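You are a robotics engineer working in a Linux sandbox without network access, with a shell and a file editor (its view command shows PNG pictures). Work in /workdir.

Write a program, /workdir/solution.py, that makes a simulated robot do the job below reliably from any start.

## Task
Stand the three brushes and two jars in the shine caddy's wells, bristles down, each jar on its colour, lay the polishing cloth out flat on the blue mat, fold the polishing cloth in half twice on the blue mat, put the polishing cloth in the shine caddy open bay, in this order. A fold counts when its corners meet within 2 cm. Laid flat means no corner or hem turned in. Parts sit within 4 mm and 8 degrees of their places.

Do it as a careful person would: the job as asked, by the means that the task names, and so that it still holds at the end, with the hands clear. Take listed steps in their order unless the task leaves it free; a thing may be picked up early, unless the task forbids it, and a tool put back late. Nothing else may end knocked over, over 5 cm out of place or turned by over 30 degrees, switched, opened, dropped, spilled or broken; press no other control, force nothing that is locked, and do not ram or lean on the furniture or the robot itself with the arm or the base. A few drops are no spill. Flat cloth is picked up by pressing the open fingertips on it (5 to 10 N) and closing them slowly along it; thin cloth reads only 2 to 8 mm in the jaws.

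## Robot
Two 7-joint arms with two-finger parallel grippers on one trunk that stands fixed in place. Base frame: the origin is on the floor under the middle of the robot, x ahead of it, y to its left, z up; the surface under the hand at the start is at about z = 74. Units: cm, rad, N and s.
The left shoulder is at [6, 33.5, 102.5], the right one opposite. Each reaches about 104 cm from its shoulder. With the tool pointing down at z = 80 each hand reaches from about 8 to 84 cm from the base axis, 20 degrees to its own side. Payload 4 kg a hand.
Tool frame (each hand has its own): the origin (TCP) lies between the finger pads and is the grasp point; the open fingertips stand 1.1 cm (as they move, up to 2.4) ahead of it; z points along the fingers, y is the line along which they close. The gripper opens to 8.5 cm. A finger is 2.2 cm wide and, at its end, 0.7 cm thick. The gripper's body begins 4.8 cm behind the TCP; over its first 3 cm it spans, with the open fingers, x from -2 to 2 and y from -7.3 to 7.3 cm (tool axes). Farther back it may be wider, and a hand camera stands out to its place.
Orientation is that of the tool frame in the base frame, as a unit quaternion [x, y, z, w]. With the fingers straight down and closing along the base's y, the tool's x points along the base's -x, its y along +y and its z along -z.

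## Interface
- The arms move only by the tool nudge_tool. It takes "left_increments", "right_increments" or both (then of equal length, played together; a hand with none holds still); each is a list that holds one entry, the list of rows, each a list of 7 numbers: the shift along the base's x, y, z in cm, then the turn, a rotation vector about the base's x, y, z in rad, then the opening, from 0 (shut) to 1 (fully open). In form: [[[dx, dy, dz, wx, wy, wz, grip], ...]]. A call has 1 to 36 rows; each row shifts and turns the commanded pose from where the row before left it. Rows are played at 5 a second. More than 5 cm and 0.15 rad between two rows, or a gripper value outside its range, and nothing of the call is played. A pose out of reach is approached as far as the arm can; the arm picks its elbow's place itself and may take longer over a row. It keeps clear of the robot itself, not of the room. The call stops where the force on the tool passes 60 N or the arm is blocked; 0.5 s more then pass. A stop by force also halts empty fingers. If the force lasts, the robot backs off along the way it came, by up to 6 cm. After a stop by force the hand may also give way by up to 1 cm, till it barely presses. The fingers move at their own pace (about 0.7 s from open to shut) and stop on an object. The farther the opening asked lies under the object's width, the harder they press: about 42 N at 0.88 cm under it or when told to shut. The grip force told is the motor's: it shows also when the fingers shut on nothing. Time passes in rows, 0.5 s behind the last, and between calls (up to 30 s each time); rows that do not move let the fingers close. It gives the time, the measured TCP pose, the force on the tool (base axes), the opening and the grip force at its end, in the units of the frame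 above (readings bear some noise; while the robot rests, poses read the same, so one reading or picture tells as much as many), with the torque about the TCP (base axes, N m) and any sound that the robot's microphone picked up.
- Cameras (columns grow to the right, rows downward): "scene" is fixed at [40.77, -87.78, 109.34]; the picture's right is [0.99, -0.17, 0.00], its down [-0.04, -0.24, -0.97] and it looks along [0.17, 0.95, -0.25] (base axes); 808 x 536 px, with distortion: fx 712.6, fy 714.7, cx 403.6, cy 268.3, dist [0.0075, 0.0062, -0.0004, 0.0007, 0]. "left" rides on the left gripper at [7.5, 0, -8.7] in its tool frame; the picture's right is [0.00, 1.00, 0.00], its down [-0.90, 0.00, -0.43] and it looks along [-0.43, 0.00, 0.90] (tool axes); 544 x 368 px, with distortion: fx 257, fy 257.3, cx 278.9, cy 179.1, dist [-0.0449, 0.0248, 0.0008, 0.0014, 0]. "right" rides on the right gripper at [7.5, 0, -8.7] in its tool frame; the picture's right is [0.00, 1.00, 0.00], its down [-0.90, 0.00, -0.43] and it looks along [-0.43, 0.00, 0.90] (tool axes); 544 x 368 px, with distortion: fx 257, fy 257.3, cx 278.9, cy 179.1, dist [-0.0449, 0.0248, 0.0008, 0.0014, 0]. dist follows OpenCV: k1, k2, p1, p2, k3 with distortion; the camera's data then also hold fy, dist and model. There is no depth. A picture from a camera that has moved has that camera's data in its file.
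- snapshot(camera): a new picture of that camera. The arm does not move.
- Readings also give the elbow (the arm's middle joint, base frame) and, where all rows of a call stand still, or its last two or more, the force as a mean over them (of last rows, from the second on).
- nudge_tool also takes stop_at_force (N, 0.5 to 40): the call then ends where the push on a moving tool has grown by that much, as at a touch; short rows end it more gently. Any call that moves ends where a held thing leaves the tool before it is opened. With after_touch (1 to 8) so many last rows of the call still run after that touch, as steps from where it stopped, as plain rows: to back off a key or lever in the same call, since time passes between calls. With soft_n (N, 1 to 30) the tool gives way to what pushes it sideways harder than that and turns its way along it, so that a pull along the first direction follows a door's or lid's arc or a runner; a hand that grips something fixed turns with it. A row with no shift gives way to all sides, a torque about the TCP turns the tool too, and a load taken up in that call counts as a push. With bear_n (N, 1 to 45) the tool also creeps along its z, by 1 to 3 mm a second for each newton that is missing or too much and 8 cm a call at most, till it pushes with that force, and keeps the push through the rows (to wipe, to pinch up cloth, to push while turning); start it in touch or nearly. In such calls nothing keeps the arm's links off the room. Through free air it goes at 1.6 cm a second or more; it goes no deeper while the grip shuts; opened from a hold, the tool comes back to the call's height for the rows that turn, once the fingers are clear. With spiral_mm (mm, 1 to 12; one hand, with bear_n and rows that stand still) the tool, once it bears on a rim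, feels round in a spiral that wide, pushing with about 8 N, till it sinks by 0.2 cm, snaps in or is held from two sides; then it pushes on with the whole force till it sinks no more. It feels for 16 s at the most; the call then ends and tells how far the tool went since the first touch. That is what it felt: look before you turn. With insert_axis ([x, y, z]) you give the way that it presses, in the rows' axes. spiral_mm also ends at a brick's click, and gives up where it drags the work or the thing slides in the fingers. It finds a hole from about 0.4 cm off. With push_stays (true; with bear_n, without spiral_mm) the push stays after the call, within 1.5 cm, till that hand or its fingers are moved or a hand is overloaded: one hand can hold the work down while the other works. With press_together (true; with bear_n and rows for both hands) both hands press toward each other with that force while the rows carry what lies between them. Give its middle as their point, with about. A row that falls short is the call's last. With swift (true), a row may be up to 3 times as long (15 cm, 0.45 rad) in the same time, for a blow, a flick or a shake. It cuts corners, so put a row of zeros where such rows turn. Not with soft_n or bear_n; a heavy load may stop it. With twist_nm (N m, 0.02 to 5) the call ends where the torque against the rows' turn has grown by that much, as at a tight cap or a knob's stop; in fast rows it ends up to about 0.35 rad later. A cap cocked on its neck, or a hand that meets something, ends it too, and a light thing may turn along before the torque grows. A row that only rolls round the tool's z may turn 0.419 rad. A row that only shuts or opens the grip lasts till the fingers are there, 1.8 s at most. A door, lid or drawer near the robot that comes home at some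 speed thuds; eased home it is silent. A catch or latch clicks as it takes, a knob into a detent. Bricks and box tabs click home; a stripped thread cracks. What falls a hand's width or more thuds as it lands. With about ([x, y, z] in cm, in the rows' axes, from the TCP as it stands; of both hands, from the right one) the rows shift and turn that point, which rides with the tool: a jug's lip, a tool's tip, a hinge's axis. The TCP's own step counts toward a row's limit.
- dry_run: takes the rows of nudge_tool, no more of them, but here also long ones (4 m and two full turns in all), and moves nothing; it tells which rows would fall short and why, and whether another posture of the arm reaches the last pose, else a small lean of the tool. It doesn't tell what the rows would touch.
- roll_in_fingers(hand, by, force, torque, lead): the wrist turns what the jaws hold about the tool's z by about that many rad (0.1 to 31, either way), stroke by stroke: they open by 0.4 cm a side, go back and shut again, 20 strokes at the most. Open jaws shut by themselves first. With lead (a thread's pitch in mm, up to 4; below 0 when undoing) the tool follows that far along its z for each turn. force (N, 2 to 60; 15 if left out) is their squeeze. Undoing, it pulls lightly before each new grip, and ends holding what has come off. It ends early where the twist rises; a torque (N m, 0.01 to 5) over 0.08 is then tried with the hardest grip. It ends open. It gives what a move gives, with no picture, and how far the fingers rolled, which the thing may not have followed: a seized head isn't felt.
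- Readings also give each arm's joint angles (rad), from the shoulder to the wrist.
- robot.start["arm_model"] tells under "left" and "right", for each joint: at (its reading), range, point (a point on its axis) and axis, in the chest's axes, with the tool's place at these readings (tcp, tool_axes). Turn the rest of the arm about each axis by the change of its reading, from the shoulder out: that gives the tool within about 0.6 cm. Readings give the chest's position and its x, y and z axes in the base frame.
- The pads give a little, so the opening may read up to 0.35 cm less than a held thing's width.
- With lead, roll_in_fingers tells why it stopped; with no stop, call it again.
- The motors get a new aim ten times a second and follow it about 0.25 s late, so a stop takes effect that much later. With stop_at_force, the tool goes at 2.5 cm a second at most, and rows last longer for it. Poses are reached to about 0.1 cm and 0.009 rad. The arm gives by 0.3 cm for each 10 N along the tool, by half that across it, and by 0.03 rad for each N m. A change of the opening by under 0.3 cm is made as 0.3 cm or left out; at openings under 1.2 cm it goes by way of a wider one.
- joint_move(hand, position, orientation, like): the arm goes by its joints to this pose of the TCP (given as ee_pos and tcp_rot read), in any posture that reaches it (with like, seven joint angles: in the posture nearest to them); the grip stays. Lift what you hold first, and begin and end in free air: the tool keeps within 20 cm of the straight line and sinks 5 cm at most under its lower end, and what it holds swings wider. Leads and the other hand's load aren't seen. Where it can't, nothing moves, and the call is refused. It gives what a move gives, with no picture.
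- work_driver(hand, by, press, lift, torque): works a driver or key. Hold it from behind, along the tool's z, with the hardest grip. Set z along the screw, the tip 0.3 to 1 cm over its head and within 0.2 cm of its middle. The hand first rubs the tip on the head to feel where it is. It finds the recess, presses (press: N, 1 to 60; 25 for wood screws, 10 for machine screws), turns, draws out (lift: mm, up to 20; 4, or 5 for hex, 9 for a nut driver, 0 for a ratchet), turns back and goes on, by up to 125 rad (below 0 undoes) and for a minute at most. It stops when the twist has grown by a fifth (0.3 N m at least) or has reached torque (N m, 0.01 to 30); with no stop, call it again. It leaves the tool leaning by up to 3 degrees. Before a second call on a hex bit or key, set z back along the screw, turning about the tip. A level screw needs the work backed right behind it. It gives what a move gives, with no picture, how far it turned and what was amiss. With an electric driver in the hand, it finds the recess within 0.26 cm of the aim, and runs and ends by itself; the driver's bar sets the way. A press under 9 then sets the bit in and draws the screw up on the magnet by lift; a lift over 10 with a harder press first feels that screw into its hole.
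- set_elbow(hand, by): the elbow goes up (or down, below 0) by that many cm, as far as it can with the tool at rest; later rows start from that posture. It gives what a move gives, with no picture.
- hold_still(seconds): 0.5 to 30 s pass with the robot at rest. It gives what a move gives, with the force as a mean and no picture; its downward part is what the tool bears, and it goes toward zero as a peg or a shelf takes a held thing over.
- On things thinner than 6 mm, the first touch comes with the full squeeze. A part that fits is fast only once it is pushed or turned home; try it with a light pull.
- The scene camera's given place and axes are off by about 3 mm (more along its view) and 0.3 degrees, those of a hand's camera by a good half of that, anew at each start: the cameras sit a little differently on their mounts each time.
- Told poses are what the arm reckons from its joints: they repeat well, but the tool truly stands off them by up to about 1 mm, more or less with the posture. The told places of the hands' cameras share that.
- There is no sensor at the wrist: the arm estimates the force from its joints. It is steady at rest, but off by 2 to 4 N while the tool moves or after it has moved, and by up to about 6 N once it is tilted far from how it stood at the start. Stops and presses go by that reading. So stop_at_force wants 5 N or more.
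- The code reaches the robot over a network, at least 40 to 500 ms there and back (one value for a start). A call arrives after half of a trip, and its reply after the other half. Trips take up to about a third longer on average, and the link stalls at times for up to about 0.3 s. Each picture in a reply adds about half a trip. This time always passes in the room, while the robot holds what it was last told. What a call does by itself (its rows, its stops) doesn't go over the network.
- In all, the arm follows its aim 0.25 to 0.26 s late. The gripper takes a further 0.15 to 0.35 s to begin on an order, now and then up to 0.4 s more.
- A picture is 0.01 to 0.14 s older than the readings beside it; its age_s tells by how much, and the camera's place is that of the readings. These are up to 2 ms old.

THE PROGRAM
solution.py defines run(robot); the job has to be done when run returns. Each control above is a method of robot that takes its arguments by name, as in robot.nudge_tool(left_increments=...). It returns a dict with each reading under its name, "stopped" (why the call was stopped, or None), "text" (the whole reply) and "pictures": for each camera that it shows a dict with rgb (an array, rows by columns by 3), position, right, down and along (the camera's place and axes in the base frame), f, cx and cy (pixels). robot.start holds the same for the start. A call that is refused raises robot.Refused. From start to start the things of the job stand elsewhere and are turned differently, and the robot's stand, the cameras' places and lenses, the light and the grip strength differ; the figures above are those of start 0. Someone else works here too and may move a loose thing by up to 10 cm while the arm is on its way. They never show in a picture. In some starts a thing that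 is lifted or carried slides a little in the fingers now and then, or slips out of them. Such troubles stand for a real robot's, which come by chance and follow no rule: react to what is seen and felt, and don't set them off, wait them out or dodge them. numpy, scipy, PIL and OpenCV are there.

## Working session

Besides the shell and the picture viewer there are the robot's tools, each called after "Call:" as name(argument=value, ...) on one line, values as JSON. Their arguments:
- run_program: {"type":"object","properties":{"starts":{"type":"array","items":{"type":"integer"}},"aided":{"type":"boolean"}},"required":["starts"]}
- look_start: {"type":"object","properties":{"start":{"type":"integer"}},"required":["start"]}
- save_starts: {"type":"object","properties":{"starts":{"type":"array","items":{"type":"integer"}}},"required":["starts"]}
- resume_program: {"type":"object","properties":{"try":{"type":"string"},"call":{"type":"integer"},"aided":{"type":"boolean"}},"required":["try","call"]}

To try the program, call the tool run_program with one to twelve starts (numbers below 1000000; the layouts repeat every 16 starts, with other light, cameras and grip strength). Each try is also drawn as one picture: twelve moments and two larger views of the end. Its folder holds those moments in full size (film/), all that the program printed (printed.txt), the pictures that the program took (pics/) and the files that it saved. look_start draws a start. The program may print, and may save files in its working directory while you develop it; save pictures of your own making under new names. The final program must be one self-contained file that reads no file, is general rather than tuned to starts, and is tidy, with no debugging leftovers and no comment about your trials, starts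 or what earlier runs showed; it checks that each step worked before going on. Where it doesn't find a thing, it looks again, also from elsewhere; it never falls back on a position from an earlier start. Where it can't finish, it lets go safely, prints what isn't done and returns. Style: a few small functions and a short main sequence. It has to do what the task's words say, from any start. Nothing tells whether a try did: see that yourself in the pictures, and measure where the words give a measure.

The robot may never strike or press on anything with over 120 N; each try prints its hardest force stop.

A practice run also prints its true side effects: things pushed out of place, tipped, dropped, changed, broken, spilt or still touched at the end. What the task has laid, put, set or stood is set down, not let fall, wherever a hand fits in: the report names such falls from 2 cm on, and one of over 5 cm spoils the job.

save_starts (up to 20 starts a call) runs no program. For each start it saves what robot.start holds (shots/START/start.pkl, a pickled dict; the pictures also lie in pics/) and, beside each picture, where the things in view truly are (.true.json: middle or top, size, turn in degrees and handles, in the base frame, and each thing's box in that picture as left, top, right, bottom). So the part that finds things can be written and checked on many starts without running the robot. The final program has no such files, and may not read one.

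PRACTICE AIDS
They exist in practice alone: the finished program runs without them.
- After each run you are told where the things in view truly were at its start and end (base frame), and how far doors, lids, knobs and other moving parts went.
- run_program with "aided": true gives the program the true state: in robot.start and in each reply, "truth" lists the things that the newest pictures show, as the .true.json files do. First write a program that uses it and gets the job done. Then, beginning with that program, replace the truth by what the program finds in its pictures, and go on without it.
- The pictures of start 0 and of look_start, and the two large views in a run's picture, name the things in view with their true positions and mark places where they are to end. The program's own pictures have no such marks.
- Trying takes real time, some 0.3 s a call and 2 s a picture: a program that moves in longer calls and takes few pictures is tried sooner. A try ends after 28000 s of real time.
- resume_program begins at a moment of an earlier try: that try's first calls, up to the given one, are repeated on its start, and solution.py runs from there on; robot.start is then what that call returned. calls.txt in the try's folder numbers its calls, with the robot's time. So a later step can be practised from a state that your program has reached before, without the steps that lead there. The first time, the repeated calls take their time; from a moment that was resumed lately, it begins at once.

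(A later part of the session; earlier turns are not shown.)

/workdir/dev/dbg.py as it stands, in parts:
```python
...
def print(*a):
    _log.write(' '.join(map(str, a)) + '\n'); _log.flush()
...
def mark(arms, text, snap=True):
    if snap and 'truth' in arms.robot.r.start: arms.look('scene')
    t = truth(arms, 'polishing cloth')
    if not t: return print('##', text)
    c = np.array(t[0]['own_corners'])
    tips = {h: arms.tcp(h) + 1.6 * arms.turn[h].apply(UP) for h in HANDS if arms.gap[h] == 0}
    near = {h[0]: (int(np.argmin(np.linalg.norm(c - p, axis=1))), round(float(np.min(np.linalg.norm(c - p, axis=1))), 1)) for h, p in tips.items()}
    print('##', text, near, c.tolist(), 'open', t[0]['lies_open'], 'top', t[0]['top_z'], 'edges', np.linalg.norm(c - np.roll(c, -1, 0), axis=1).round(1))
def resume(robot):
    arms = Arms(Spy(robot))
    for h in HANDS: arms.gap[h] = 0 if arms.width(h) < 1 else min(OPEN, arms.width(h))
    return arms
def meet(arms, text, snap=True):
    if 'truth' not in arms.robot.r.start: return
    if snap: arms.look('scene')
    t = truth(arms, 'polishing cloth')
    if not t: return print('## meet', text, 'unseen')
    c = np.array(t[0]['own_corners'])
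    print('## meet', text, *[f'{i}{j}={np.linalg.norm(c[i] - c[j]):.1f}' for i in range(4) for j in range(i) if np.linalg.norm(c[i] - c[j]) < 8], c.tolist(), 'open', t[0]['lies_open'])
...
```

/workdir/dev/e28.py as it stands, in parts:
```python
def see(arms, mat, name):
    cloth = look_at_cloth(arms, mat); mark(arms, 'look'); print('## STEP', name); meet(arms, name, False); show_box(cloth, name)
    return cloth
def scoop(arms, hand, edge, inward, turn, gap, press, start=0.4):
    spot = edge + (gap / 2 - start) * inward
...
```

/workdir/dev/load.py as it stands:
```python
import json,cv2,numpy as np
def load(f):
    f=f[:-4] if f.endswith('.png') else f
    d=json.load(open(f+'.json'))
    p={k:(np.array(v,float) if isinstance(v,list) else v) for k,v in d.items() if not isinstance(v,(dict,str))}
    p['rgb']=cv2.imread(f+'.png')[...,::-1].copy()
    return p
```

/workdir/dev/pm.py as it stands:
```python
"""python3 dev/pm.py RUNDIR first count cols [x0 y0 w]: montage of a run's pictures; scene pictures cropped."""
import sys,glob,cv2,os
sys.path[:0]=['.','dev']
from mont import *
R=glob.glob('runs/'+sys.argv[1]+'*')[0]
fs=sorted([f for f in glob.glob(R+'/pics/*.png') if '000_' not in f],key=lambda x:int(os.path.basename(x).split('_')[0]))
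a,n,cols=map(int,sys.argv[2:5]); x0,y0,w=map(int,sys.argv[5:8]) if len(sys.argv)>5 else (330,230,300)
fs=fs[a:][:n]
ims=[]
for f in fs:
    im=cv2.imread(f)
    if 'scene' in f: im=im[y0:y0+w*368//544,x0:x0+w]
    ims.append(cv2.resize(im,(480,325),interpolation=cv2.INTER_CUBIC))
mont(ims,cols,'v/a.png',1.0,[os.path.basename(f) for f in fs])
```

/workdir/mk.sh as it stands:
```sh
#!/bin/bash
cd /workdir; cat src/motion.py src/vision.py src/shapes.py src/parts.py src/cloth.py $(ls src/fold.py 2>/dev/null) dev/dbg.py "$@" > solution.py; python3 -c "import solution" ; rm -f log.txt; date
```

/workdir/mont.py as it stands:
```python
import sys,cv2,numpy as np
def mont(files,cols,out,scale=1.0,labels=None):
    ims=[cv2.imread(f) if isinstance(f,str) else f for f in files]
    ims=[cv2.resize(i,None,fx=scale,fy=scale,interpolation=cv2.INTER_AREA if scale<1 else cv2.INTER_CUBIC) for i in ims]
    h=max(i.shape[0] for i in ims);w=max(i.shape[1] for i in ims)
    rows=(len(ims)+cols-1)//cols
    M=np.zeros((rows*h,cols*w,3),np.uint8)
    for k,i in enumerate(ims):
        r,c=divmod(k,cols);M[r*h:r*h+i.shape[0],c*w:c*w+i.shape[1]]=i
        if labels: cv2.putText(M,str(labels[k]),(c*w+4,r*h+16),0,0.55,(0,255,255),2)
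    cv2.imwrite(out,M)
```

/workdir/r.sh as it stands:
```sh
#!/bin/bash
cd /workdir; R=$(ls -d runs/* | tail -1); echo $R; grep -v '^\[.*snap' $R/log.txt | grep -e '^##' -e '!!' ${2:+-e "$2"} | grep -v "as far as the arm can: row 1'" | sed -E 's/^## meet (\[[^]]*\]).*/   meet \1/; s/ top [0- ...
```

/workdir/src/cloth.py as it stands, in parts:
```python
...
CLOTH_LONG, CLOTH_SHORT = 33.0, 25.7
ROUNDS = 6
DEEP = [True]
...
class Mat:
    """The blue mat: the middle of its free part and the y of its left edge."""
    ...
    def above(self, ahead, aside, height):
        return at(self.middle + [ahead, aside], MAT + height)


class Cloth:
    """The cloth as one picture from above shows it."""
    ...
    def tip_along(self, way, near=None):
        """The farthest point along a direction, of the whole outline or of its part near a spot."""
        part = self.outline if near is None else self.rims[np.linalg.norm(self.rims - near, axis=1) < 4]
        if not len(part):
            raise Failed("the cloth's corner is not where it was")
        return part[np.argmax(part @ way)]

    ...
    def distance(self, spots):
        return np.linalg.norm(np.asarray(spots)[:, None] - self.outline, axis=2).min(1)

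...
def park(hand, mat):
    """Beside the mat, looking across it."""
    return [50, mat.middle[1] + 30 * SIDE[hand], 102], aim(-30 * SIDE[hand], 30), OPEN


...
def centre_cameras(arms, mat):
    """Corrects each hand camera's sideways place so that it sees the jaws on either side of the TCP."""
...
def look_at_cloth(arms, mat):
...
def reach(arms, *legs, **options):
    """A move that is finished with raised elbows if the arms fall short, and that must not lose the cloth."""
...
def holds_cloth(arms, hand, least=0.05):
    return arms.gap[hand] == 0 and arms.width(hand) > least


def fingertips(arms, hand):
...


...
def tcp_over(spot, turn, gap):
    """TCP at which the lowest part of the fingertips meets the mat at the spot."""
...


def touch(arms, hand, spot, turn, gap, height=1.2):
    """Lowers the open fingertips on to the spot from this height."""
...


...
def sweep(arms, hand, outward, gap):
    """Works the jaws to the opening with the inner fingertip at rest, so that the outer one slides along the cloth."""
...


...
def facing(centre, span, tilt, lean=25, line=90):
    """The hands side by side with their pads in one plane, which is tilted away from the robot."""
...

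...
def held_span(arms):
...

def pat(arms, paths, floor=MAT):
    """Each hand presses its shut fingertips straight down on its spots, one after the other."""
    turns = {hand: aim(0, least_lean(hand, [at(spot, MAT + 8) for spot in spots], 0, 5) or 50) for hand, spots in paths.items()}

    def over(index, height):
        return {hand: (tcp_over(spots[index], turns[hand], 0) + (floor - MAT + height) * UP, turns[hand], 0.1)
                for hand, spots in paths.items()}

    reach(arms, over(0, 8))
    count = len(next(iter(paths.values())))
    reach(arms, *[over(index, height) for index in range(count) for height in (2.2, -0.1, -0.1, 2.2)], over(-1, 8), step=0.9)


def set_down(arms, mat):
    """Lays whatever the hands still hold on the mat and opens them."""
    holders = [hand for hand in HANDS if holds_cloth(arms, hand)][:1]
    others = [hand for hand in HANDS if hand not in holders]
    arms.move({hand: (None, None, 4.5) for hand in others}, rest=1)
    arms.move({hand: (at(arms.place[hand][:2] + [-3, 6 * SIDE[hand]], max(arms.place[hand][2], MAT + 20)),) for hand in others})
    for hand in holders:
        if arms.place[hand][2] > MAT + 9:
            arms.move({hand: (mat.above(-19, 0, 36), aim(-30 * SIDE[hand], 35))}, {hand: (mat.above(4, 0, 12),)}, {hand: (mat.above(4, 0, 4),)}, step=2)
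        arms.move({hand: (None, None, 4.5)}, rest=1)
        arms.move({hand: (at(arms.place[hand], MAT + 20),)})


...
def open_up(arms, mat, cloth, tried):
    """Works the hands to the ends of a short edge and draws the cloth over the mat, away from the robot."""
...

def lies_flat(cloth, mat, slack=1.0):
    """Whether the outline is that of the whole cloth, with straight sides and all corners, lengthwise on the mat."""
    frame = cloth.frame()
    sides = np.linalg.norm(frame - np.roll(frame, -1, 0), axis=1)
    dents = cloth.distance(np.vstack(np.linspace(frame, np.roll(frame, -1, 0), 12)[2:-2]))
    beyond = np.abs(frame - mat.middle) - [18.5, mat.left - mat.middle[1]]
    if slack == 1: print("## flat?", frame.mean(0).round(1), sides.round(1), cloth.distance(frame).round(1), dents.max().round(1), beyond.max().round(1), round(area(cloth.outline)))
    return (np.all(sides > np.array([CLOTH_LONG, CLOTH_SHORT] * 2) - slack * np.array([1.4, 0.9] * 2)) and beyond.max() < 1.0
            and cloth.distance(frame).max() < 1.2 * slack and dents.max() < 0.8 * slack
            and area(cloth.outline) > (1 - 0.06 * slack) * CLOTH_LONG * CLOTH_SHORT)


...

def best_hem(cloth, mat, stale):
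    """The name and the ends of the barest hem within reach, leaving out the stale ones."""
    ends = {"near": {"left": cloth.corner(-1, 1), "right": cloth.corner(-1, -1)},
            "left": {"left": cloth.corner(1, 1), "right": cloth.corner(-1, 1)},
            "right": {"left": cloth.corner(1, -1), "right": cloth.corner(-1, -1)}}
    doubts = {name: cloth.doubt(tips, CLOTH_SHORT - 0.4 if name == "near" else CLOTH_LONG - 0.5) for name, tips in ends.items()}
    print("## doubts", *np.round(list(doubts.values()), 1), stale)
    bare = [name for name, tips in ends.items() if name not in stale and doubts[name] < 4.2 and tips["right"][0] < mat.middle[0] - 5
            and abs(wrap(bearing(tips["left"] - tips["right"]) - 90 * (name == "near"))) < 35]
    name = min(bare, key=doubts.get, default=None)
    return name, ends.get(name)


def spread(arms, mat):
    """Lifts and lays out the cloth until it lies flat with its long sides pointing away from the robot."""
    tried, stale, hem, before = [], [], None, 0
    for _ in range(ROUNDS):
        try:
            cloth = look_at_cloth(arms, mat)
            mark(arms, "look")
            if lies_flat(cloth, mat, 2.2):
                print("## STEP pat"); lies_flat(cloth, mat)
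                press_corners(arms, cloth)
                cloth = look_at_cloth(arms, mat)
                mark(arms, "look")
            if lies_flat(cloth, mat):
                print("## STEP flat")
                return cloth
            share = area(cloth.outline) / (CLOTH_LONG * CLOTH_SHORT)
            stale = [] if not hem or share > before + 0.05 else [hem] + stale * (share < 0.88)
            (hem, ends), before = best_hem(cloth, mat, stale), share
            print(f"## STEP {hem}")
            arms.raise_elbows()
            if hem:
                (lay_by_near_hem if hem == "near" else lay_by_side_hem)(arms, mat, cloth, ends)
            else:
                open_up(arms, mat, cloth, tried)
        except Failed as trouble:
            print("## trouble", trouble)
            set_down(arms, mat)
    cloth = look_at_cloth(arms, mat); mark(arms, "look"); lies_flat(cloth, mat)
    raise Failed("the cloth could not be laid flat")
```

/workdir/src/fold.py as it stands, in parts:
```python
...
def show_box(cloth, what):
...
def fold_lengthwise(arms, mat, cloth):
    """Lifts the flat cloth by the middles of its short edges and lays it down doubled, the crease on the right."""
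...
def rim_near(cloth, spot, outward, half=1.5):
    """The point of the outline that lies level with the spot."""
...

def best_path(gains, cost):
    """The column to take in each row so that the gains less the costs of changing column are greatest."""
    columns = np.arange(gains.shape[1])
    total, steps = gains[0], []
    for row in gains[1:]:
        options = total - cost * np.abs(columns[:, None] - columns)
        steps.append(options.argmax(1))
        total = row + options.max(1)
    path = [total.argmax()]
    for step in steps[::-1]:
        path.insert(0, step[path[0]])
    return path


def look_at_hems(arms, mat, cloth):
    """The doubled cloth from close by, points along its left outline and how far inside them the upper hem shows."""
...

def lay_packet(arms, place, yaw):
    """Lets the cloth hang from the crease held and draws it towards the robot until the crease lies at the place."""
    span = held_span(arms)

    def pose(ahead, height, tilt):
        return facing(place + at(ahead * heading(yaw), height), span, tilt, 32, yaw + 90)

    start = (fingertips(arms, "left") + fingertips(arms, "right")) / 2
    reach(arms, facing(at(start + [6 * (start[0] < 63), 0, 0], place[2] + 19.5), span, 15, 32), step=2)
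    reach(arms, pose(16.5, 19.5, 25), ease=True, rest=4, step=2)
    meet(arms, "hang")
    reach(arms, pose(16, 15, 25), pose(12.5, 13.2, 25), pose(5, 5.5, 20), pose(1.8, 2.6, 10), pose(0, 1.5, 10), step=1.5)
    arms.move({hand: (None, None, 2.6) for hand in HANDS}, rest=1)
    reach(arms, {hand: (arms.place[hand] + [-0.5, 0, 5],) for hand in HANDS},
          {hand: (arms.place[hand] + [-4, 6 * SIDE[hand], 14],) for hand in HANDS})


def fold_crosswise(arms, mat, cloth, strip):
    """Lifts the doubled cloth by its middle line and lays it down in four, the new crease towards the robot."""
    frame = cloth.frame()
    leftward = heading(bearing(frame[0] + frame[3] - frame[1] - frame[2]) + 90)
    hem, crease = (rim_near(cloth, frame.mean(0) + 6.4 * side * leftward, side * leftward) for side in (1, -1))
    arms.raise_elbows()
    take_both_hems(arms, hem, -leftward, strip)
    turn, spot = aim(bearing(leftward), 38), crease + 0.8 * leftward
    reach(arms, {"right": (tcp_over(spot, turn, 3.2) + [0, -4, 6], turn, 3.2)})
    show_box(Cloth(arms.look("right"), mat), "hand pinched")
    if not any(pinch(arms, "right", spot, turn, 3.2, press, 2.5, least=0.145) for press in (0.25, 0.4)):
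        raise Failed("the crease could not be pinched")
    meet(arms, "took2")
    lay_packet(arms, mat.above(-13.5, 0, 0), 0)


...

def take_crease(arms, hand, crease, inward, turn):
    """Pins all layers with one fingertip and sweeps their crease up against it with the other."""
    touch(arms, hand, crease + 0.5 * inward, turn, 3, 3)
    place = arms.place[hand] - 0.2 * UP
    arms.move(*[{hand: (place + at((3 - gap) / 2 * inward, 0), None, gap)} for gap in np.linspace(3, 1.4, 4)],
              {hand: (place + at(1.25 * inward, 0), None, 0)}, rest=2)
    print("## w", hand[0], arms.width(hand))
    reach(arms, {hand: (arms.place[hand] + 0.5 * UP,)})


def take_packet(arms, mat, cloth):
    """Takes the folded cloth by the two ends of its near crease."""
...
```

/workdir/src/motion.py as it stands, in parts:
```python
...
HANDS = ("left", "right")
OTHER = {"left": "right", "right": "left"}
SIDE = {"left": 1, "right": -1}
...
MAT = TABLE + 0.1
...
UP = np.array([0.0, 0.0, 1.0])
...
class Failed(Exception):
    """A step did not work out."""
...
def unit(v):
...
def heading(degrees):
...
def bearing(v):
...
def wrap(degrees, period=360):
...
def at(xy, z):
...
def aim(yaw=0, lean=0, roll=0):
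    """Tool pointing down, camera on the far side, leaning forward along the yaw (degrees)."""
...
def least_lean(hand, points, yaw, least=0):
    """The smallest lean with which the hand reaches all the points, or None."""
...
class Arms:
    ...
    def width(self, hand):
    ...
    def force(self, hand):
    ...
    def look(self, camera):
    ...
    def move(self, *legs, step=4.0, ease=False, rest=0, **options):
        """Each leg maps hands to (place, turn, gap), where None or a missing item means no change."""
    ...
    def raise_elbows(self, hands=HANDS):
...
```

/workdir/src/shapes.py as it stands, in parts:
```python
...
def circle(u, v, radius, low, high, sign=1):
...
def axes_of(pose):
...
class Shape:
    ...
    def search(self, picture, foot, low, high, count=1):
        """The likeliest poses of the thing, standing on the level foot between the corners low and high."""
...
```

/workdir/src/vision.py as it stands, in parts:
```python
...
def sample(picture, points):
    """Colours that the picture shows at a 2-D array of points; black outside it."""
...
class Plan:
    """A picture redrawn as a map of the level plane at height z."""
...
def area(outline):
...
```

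```bash
cd /workdir; ./r.sh 50 touch; python3 dev/pm.py 064 7 14 4
```

```text
runs/064_start11
## jaws [1.4600000000000006, -1.5000000000000007]
## look {} [[85.8, -8.5, 74.5], [53.5, -9.7, 74.2], [53.5, 15.9, 74.2], [85.8, 16.1, 74.2]] open 0.98 edges [32.3 25.6 32.3 24.6]
## STEP start
## meet start [[85.8, -8.5, 74.5], [53.5, -9.7, 74.2], [53.5, 15.9, 74.2], [85.8, 16.1, 74.2]] open 0.98
## box start [69.8  3.5] [32.6 25.  31.8 24.8] [0.8 0.1 0.3 0.1] [25.4 33.3] 800
   touch 0.32
## w r 0.2
   touch 0.27
## w l 0.2
## meet hang1 21=0.9 30=1.1 [[85.8, 10.4, 76.2], [53.2, 12.6, 75.9], [53.2, 13.4, 76.3], [85.6, 11.5, 76.4]] open 0.11
## look {} [[86.1, 8.0, 74.2], [53.3, 8.9, 74.5], [53.4, 9.0, 74.5], [86.0, 8.2, 74.2]] open 0.51 edges [32.8  0.1 32.6  0.2]
## STEP f1
## meet f1 21=0.1 30=0.2 [[86.1, 8.0, 74.2], [53.3, 8.9, 74.5], [53.4, 9.0, 74.5], [86.0, 8.2, 74.2]] open 0.51
## box f1 [69.9  2.7] [33.  12.6 32.2 12.9] [1.3 0.3 0.1 0.3] [13.2 33. ] 416
## hems [-0.   -0.   -0.   -0.   -0.    0.25  0.25]
## meet hems 21=0.1 30=0.2 [[86.1, 8.0, 74.2], [53.3, 8.9, 74.5], [53.4, 9.0, 74.5], [86.0, 8.2, 74.2]] open 0.51
## trial 57 2 0.5 0 [57.   9.1]
   touch 0.32
## half [-0.2  1.6  6.8] 1.32
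## w l 0.32
## hand lifted
## trial 62 4 0.3 0 [62.   9.1]
   touch 0.27
## half [0.8 0.6 2.7] 1.28
## w l 0.28
## hand lifted
## trial 67 6 0.3 0 [67.   9.1]
   touch 0.35
## half [0.7 2.3 3.2] 1.36
## w l 0.24
## hand lifted
## trial 72 4 0.3 15 [72.   8.8]
   touch 0.3
## half [0.9 2.  3.8] 1.16
## w l 0.4
## hand lifted
## trial 77 6 0.3 25 [77.   9.3]
   touch 0.34
## half [1.  0.5 3.8] 1.28
## w l 0.24
## hand lifted
## trial 82 9 0.3 35 [82.   9.8]
   touch 0.43
## half [0.7 2.9 2.7] 1.36
## w l 0.36
## hand lifted
## look {} [[83.1, 9.6, 74.4], [54.7, 10.6, 74.4], [54.6, 10.4, 74.7], [82.8, 9.6, 74.2]] open 0.46 edges [28.4  0.4 28.2  0.4]
## STEP end
## meet end 21=0.4 30=0.4 [[83.1, 9.6, 74.4], [54.7, 10.6, 74.4], [54.6, 10.4, 74.7], [82.8, 9.6, 74.2]] open 0.46
## box end [68.9  2.9] [29.1 12.6 33.2 12.1] [0.2 0.1 1.6 1.4] [13.7 33.1] 376
```

View /workdir/v/a.png

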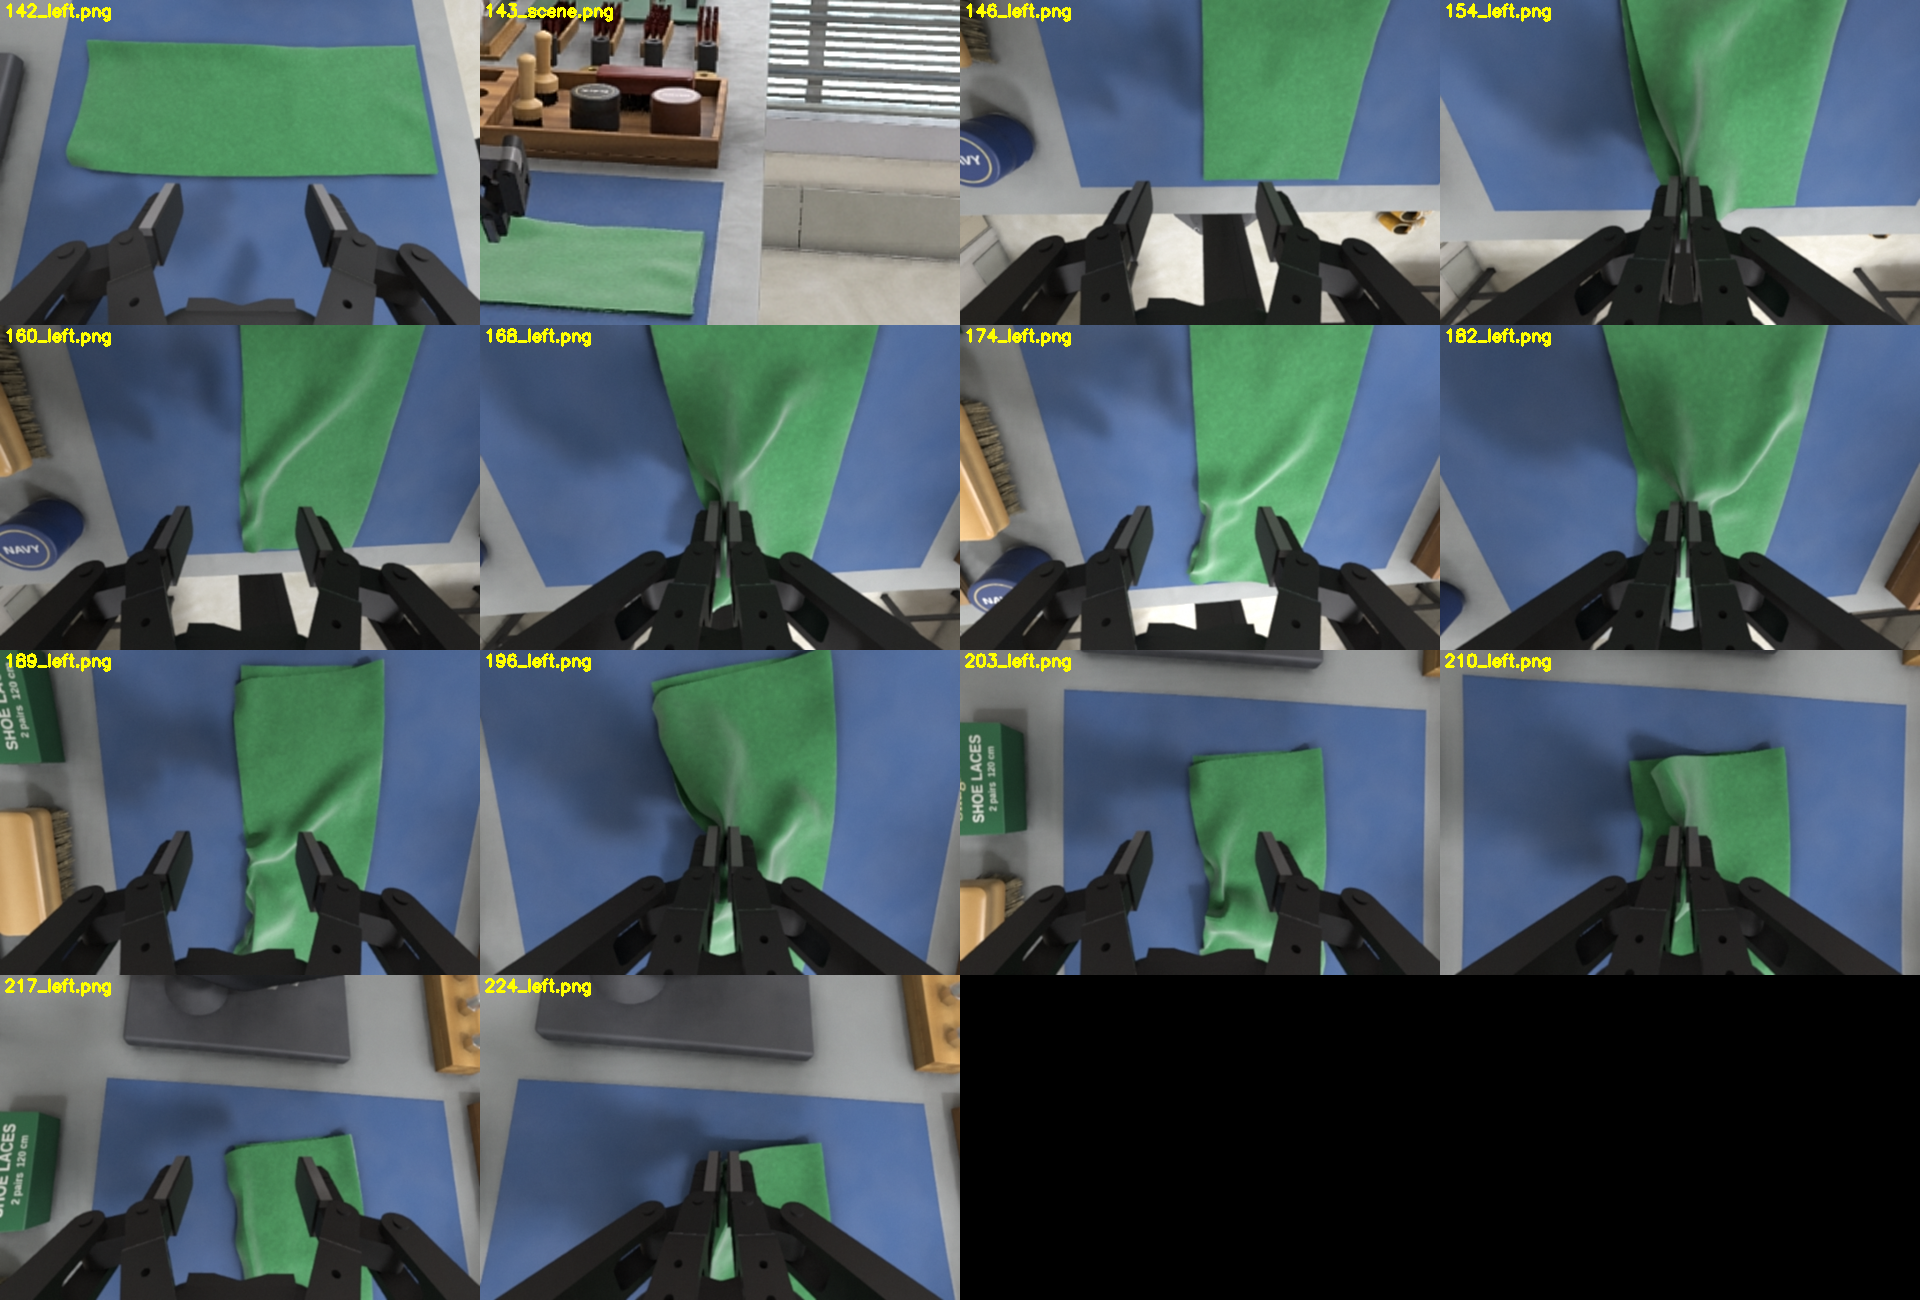

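```bash
cd /workdir; cat > dev/cn.py <<'EOF'
"""python3 dev/cn.py run: plan close-ups of the corners in 'hand corner' pictures."""
import sys,glob,os,re,cv2,numpy as np
sys.path[:0]=['.','dev']
exec(open('src/motion.py').read()+open('src/vision.py').read())
from load import *; from mont import *
ims=[];names=[]
cols=int(sys.argv[2])
for R in sorted(glob.glob('runs/'+sys.argv[1]+'*')):
    files=sorted([x for x in glob.glob(R+'/pics/*.png') if '000_' not in x],key=lambda x:int(os.path.basename(x).split('_')[0]))
    L=open(R+'/log.txt').read().split('\n'); tot=sum('] snap ' in l for l in L); k=0; last=None
    for i,l in enumerate(L):
        if '] snap ' in l: k+=1
        m=re.search(r'(\[\[.*\]\])',l)
        if l.startswith('##') and m: last=np.array(eval(m.group(1)))
        if l.startswith('## hand corner') and 'stack' not in l:
            p=load(files[k+len(files)-tot])
            c=last[np.argmin(np.linalg.norm(last[:,:2]-np.array(p['position'])[:2],axis=1))]
            pl=Plan(p,MAT+0.2,c[:2]-5,c[:2]+5,0.045)
            im=np.ascontiguousarray(pl.rgb.transpose(1,0,2)[::-1,::-1,::-1])
            im=cv2.resize(im,(220,220)); cv2.circle(im,(110,110),2,(0,0,255),-1)
            ims.append(im); names.append('s'+R.split('start')[-1]+' '+l.split()[-1]+f' z{c[2]-74.1:.1f}')
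mont(ims,cols,'v/a.png',1.0,names)
EOF
python3 dev/cn.py 063 8
```

```text
(no output)
```

View /workdir/v/a.png

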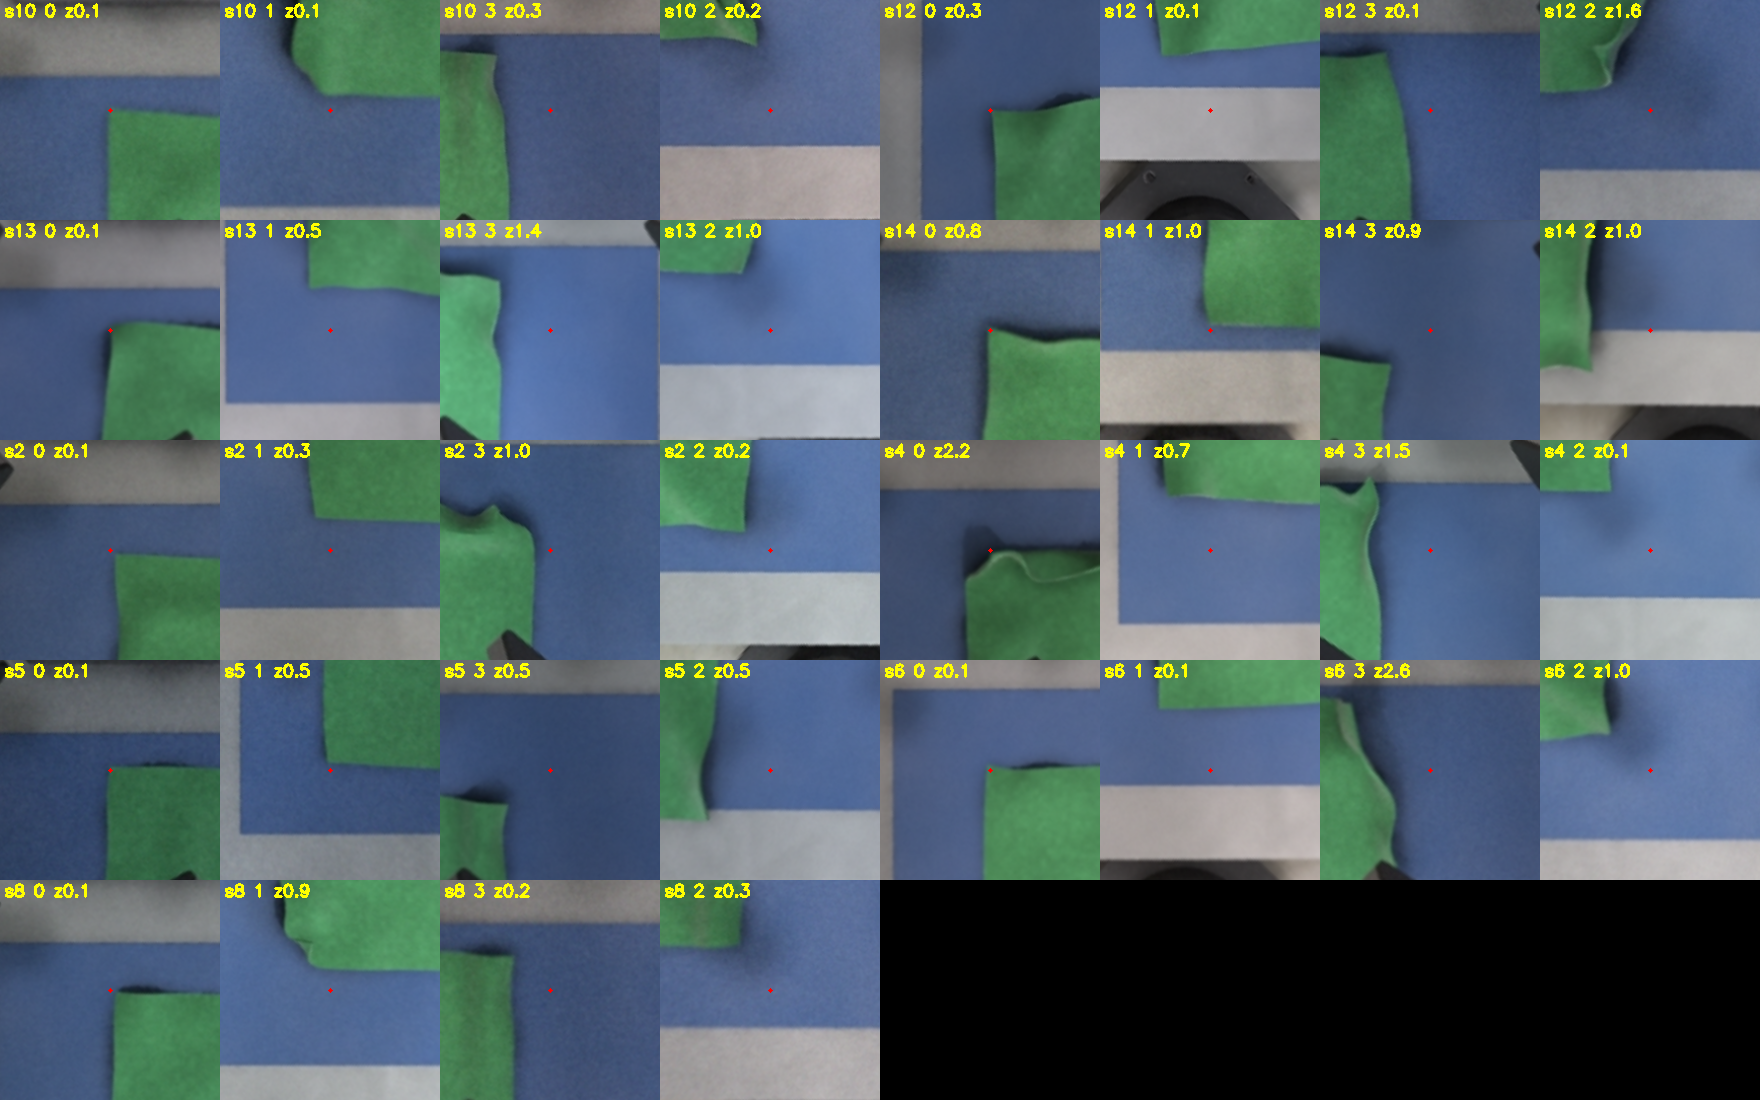

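```bash
cd /workdir; cp src/fold.py dev/fold_v3.py; cp src/cloth.py dev/cloth_v8.py
python3 - <<'EOF'
s=open('src/cloth.py').read()
a=s.index('def pat(arms'); b=s.index('def set_down')
s=s[:a]+s[b:]
a=s.index('def lies_flat'); b=s.index('def best_hem')
s=s[:a]+'''def sides_of(frame):
    return np.linalg.norm(frame - np.roll(frame, -1, 0), axis=1)


def flaw(cloth):
    """How far the outline is from that of the whole cloth lying lengthwise, in cm; under 1 it lies flat."""
    frame = cloth.frame()
    dents = cloth.distance(np.vstack(np.linspace(frame, np.roll(frame, -1, 0), 12)[2:-2]))
    short = [CLOTH_LONG - 0.3, CLOTH_SHORT - 0.2] * 2 - sides_of(frame)
    print("## flaw", frame.mean(0).round(1), sides_of(frame).round(1), cloth.distance(frame).round(1), dents.max().round(1), round(area(cloth.outline)))
    return max(short.max(), 1.25 * cloth.distance(frame).max(), 1.25 * dents.max(), 20 * (1 - area(cloth.outline) / (CLOTH_LONG * CLOTH_SHORT)))


def smooth_corner(arms, hand, mat, corner, edges):
    """Pins the cloth with one fingertip and strokes its corner outwards with the other."""
    outward = unit(edges.sum(0))
    yaw = wrap(bearing(outward) + 90, 180)
    turn = aim(yaw, least_lean(hand, [at(corner, MAT + 7)], yaw) or 0, 2 * np.sign(heading(yaw + 90) @ outward))
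    reach(arms, {hand: (tcp_over(corner, turn, 6) + 5 * UP - 4 * turn.apply(UP), turn, 7)})
    print("## hand corner")
    cloth = Cloth(arms.look(hand), mat)
    corner = np.linalg.solve(edges, [cloth.tip_along(edge, corner) @ edge for edge in edges])
    reach(arms, {hand: (tcp_over(corner - 5 * outward, turn, 1.3) + 4 * UP, turn, 1.3)})
    touch(arms, hand, corner - 5 * outward, turn, 1.3, 1.6)
    sweep(arms, hand, outward, 6.4)
    print("## swept", arms.force(hand))
    reach(arms, {hand: (arms.place[hand] + 9 * UP,)})


def smooth_corners(arms, mat, cloth):
    frame = cloth.frame()
    arms.raise_elbows()
    for hand, indices in (("left", (0, 1)), ("right", (3, 2))):
        reach(arms, {OTHER[hand]: park(OTHER[hand], mat)})
        for index in indices:
            smooth_corner(arms, hand, mat, frame[index], np.array([unit(frame[index] - frame[other]) for other in (index - 1, index - 3)]))


def straighten(arms, mat, cloth):
    """Draws a skewed cloth's shorter diagonal out and slides it to the middle of the mat; False if there is no need."""
    frame = cloth.frame()
    skew = np.linalg.norm(frame[0] - frame[2]) - np.linalg.norm(frame[1] - frame[3])
    axes = axes_of([0, 0, 0, bearing(frame[0] + frame[3] - frame[1] - frame[2])])
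    print("## skew", round(skew, 1), (frame.mean(0) - mat.middle).round(1), round(bearing(axes[0])))
    if abs(skew) < 0.6 and np.all(np.abs(frame - mat.middle) < [18, mat.left - mat.middle[1] - 0.5]) and abs(axes[0, 1]) < 0.06:
        return False
    ends = dict(zip(HANDS, frame[[1, 3]] if skew > 0 else frame[[0, 2]]))
    way = unit(ends["left"] - ends["right"])
    spots = {hand: ends[hand] - 4.5 * SIDE[hand] * way for hand in HANDS}
    goals = {hand: mat.middle + axes @ (spots[hand] + SIDE[hand] * way * abs(skew) / 2 - frame.mean(0)) for hand in HANDS}
    turns = {hand: aim(0, least_lean(hand, [at(ends[hand], MAT + 7), at(goals[hand], MAT + 7)], 0, 5) or 50) for hand in HANDS}
    reach(arms, {hand: (tcp_over(spots[hand], turns[hand], 0.1) + 6 * UP, turns[hand], 0.1) for hand in HANDS})
    for hand in HANDS:
        touch(arms, hand, spots[hand], turns[hand], 0.1)
    reach(arms, {hand: (arms.place[hand] + at(goals[hand] - spots[hand], -0.1),) for hand in HANDS}, step=0.4, rest=1)
    reach(arms, {hand: (arms.place[hand] + 8 * UP,) for hand in HANDS})
    return True


def neaten(arms, mat, cloth):
    """Smooths and straightens a cloth that lies open; the cloth as it then lies."""
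    smooth_corners(arms, mat, cloth)
    for _ in range(3):
        cloth = see(arms, mat, "ironed")
        if flaw(cloth) > 1.8 or not straighten(arms, mat, cloth):
            return cloth
    return see(arms, mat, "ironed")


'''+s[b:]
a=s.index('def spread(')
s=s[:a]+'''def spread(arms, mat):
    """Lifts and lays out the cloth until it lies flat with its long sides pointing away from the robot."""
    tried, stale, hem, before = [], [], None, 0
    for attempt in range(ROUNDS):
        if arms.reading["time_s"] > LIMIT[0]: break
        try:
            cloth = see(arms, mat, "round")
            if flaw(cloth) < 2.8:
                cloth = neaten(arms, mat, cloth)
                if flaw(cloth) < 1:
                    return cloth
            share = area(cloth.outline) / (CLOTH_LONG * CLOTH_SHORT)
            stale = ["right"] if share > 0.92 else [] if not hem or share > before + 0.05 else [hem] + stale * (share < 0.88)
            (hem, ends), before = best_hem(cloth, mat, stale), share
            print(f"## DO {hem}")
            arms.raise_elbows()
            if hem:
                (lay_by_near_hem if hem == "near" else lay_by_side_hem)(arms, mat, cloth, ends)
            else:
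                open_up(arms, mat, cloth, tried)
        except Failed as trouble:
            print("## trouble", trouble)
            set_down(arms, mat)
    see(arms, mat, "last")
    raise Failed("the cloth could not be laid flat")
'''
s=s.replace('ROUNDS = 6','ROUNDS = 12\nLIMIT = [1e9]')
open('src/cloth.py','w').write(s)

f=open('src/fold.py').read()
a=f.index('def best_path'); b=f.index('def lay_packet')
f=f[:a]+'''def look_at_hems(arms, mat, hem, inward):
    """Where the doubled cloth's outline passes the spot, and how far inside it the upper layer's hem shows."""
    turn = aim(bearing(inward), 38)
    reach(arms, {"left": (tcp_over(hem - 3 * inward, turn, 6) + 5 * UP, turn, 7)})
    picture = arms.look("left")
    cloth, along, depths = Cloth(picture, mat, MAT + 0.2), heading(bearing(inward) + 90), np.arange(-0.5, 3, 0.05)
    rim = np.array([rim_near(cloth, hem + aside * along, -inward, 0.3) for aside in np.linspace(-2, 2, 21)])
    grid = rim[:, None] + depths[:, None] * inward
    shade = np.log(sample(picture, np.dstack([grid, 0 * grid[..., 0] + MAT + 0.25]))[..., 1] + 10.0)
    steps = cv2.dilate(np.roll(shade, -2, 1) - np.roll(shade, 2, 1), np.ones((1, 3))).mean(0) * ((depths > 0.28) & (depths < 2.8))
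    print("## hand hems", (rim.mean(0) - hem).round(2), depths[steps.argmax()].round(2), steps.max().round(3), np.median(steps).round(3))
    return rim.mean(0), depths[steps.argmax()] * (steps.max() > np.median(steps) + 0.03)


def pinch_layers(arms, hand, edge, inward, lean, inset, depth):
    """Raises a ridge at the very edge of the cloth, then pinches it farther in."""
    turn = aim(bearing(inward), lean)
    reach(arms, {hand: (tcp_over(edge, turn, 3.4) + 4 * UP, turn, 3.4)})
    touch(arms, hand, edge + inset * inward, turn, 3.4, 2)
    place = arms.place[hand]
    arms.move({hand: (place - 0.25 * UP,)}, {hand: (None, None, 1.3)}, {hand: ()}, {hand: (place + 0.25 * UP,)},
              {hand: (place + at(depth * inward, 0.25),)}, {hand: (None, None, 0)}, rest=1, step=0.6)
    print("## w", hand[0], arms.width(hand))


def drop_ridge(arms, hand):
    """Opens the fingers along the cloth, which draws the ridge between them flat again."""
    arms.move({hand: (arms.place[hand] - 0.3 * UP,)}, {hand: (None, None, 4)}, {hand: (arms.place[hand] + 3 * UP,)}, rest=1)


def take_both_hems(arms, mat, hem, crease):
    """The right hand draws the upper layer back a little, so that the left one gets hold of the lower layer too."""
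    inward = unit(crease - hem)
    turn = aim(bearing(-inward), 45)
    reach(arms, {"right": (tcp_over(crease, turn, 3.4) + 5 * UP, turn, 3.4)})
    touch(arms, "right", crease - 3 * inward, turn, 3.4, 2)
    for attempt in range(5):
        hem, strip = look_at_hems(arms, mat, hem, inward)
        if strip < 0.45:
            reach(arms, {"right": (arms.place["right"] + at(0.7 * inward, 0),)}, step=0.3, rest=1)
            meet(arms, "pulled")
            continue
        pinch_layers(arms, "left", hem, inward, 28, 0.15, strip + 0.4)
        if holds_cloth(arms, "left", 0.3):
            return reach(arms, {"right": (arms.place["right"] + at(2 * inward, 5),)})
        drop_ridge(arms, "left")
    raise Failed("the hems could not be pinched")


'''+f[b:]
a=f.index('def fold_crosswise'); b=f.index('def take_crease')
f=f[:a]+'''def fold_crosswise(arms, mat, cloth):
    """Lifts the doubled cloth by its middle line and lays it down in four, the new crease towards the robot."""
    frame = cloth.frame()
    leftward = heading(bearing(frame[0] + frame[3] - frame[1] - frame[2]) + 90)
    hem, crease = (rim_near(cloth, frame.mean(0) + 6.4 * side * leftward, side * leftward) for side in (1, -1))
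    arms.raise_elbows()
    take_both_hems(arms, mat, hem, crease)
    crease = rim_near(Cloth(arms.look("right"), mat, MAT + 0.4), crease, -leftward)
    for inset in (0.3, 0.6, 0.9):
        pinch_layers(arms, "right", crease, leftward, 38, inset, 0.4)
        if holds_cloth(arms, "right", 0.145):
            meet(arms, "took2")
            return lay_packet(arms, mat.above(-13.5, 0, 0), 0)
        drop_ridge(arms, "right")
    raise Failed("the crease could not be pinched")


'''+f[b:]
open('src/fold.py','w').write(f)
d=open('dev/dbg.py').read()
d+='''def see(arms, mat, name):
    cloth = look_at_cloth(arms, mat); mark(arms, 'look'); print('## STEP', name); meet(arms, name, False); show_box(cloth, name)
    return cloth
'''
open('dev/dbg.py','w').write(d)
EOF
cat > dev/e29.py <<'EOF'
def lay_packet(arms, place, yaw):
    span = held_span(arms)
    def pose(ahead, height, tilt):
        return facing(place + at(ahead * heading(yaw), height), span, tilt, 32, yaw + 90)
    start = (fingertips(arms, "left") + fingertips(arms, "right")) / 2
    V = {'old': [(16.5, 19.5, 25), (16, 15, 25), (12.5, 13.2, 25), (5, 5.5, 20), (1.8, 2.6, 10), (0, 1.5, 10)],
         'comb': [(26, 19.5, 35), (26, 16.3, 35), (20, 14.5, 35), (14, 12, 35), (6, 6, 35), (2, 3, 35), (0, 2, 35)],
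         'bay': [(19, 19.5, 25), (19, 16, 25), (13, 13.5, 25), (5.5, 7, 30), (2, 3.4, 35), (0, 2, 35)]}
    reach(arms, facing(at(start + [6 * (start[0] < 63), 0, 0], place[2] + 19.5), span, 15, 32), step=2)
    for name in ORDER.pop(0):
        path = V[name]
        reach(arms, pose(*path[0]), ease=True, rest=4, step=2)
        meet(arms, "hang")
        reach(arms, *[pose(*p) for p in path[1:]], step=1.5, rest=1)
        meet(arms, "laid " + name)
        print('##', arms.force('left'), arms.force('right'))
    arms.move({hand: (None, None, 2.6) for hand in HANDS}, rest=1)
    reach(arms, {hand: (arms.place[hand] - 3 * arms.turn[hand].apply(UP) + [-1, 0, 1],) for hand in HANDS},
          {hand: (arms.place[hand] + [-4, 6 * SIDE[hand], 14],) for hand in HANDS})
ORDER = [['old', 'comb', 'bay'], ['bay']]
def run(robot):
    arms = resume(robot)
    mat = Mat(*MATS)
    print('## mat', mat.middle, mat.left)
    centre_cameras(arms, mat)
    cloth = see(arms, mat, 'start')
    cloth = neaten(arms, mat, cloth)
    fold_lengthwise(arms, mat, cloth)
    cloth = see(arms, mat, 'f1')
    fold_crosswise(arms, mat, cloth)
    cloth = see(arms, mat, 'f2')
    take_packet(arms, mat, cloth)
    lay_packet(arms, mat.above(-13.5, 0, 0), 0)
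    cloth = see(arms, mat, 'moved')
MATS = ([70.8, 3.0], 21.0)
EOF
./mk.sh dev/e29.py
```

```text
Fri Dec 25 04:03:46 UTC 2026
```

Call:
resume_program(try="061_start11", call=81, aided=true)

```text
start 11: the program ran to its end; ended at 433 s after 154 calls; force stops 0; side effects: none; picture: runs/065_start11/film.png
truly, at the start (base frame, cm): black cream jar middle [65.2, -23.6, 76.9], turned 0.0 degrees; brown cream jar middle [57.4, -23.6, 76.9], turned 0.0 degrees; dauber brush middle [71.8, -23.3, 78.7], turned -90.0 degrees; dauber brush middle [71.8, -31.3, 78.7], turned -90.0 degrees; shine brush middle [61.2, -31.3, 76.8], turned 0.0 degrees; polishing cloth middle [78.1, -6.7, 76.0], its own corners [[73.6, 1.4, 74.2], [69.3, -7.6, 74.5], [84.9, -9.7, 74.2], [84.1, 0.9, 74.3]], 24% lying open; blue mat top [70.8, 3.0, 74.1], turned -90.0 degrees; shine caddy open bay top [64.3, -27.3, 74.8], turned 0.0 degrees; navy cream jar middle [57.3, 26.3, 76.1], turned -90.0 degrees; thumb nut middle [55.8, -41.2, 74.7], turned -90.0 degrees; suede brush middle [68.3, 26.3, 76.0], turned -2.0 degrees; spacer middle [55.8, -46.8, 75.7], turned -90.0 degrees; thumb nut middle [62.0, -41.2, 74.7], turned -90.0 degrees; spacer middle [62.0, -46.8, 75.7], turned -90.0 degrees; sole brush middle [56.3, -56.5, 76.0], turned -88.0 degrees; thumb nut middle [68.2, -41.2, 74.7], turned -90.0 degrees
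truly, at the end (base frame, cm): black cream jar middle [65.2, -23.6, 76.9], turned 0.0 degrees; brown cream jar middle [57.4, -23.6, 76.9], turned 0.0 degrees; dauber brush middle [71.8, -23.3, 78.7], turned -90.0 degrees; dauber brush middle [71.8, -31.3, 78.7], turned -90.0 degrees; shine brush middle [61.2, -31.3, 76.8], turned 0.0 degrees; polishing cloth middle [63.4, 2.2, 74.8], its own corners [[72.1, 8.5, 75.3], [72.1, 7.4, 74.2], [71.0, 7.9, 74.3], [69.4, 8.0, 74.9]], 27% lying open; blue mat top [70.8, 3.0, 74.1], turned -90.0 degrees; shine caddy open bay top [64.3, -27.3, 74.8], turned 0.0 degrees; thumb nut middle [55.8, -41.2, 74.7], turned -90.0 degrees; thumb nut middle [62.0, -41.2, 74.7], turned -90.0 degrees; spacer middle [55.8, -46.8, 75.7], turned -90.0 degrees; spacer middle [62.0, -46.8, 75.7], turned -90.0 degrees; thumb nut middle [68.2, -41.2, 74.7], turned -90.0 degrees; shine caddy middle [71.0, -27.3, 75.4], turned 0.0 degrees; spacer middle [68.2, -46.8, 75.7], turned -90.0 degrees; navy cream jar middle [57.3, 26.3, 76.1], turned -90.0 degrees
truly, parts that move: brown carton right bottom flap turns from 90 (shut) to 0 (open) degrees: -0 at the start, -0 to -0 on the way, -0 at the end; brown carton right wall turns from 90 (shut) to 0 (open) degrees: 2 at the start, 2 to 2 on the way, 2 at the end; brown carton back bottom flap turns from 90 (shut) to 0 (open) degrees: 0 at the start, 0 to 0 on the way, 0 at the end; brown carton back wall turns from 90 (shut) to 0 (open) degrees: 178 at the start, 178 to 178 on the way, 178 at the end; brown carton right top flap turns from 90 (shut) to 0 (open) degrees: -0 at the start, -0 to -0 on the way, -0 at the end; brown carton back top flap turns from 90 (shut) to 0 (open) degrees: 0 at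 the start, 0 to 0 on the way, 0 at the end
```

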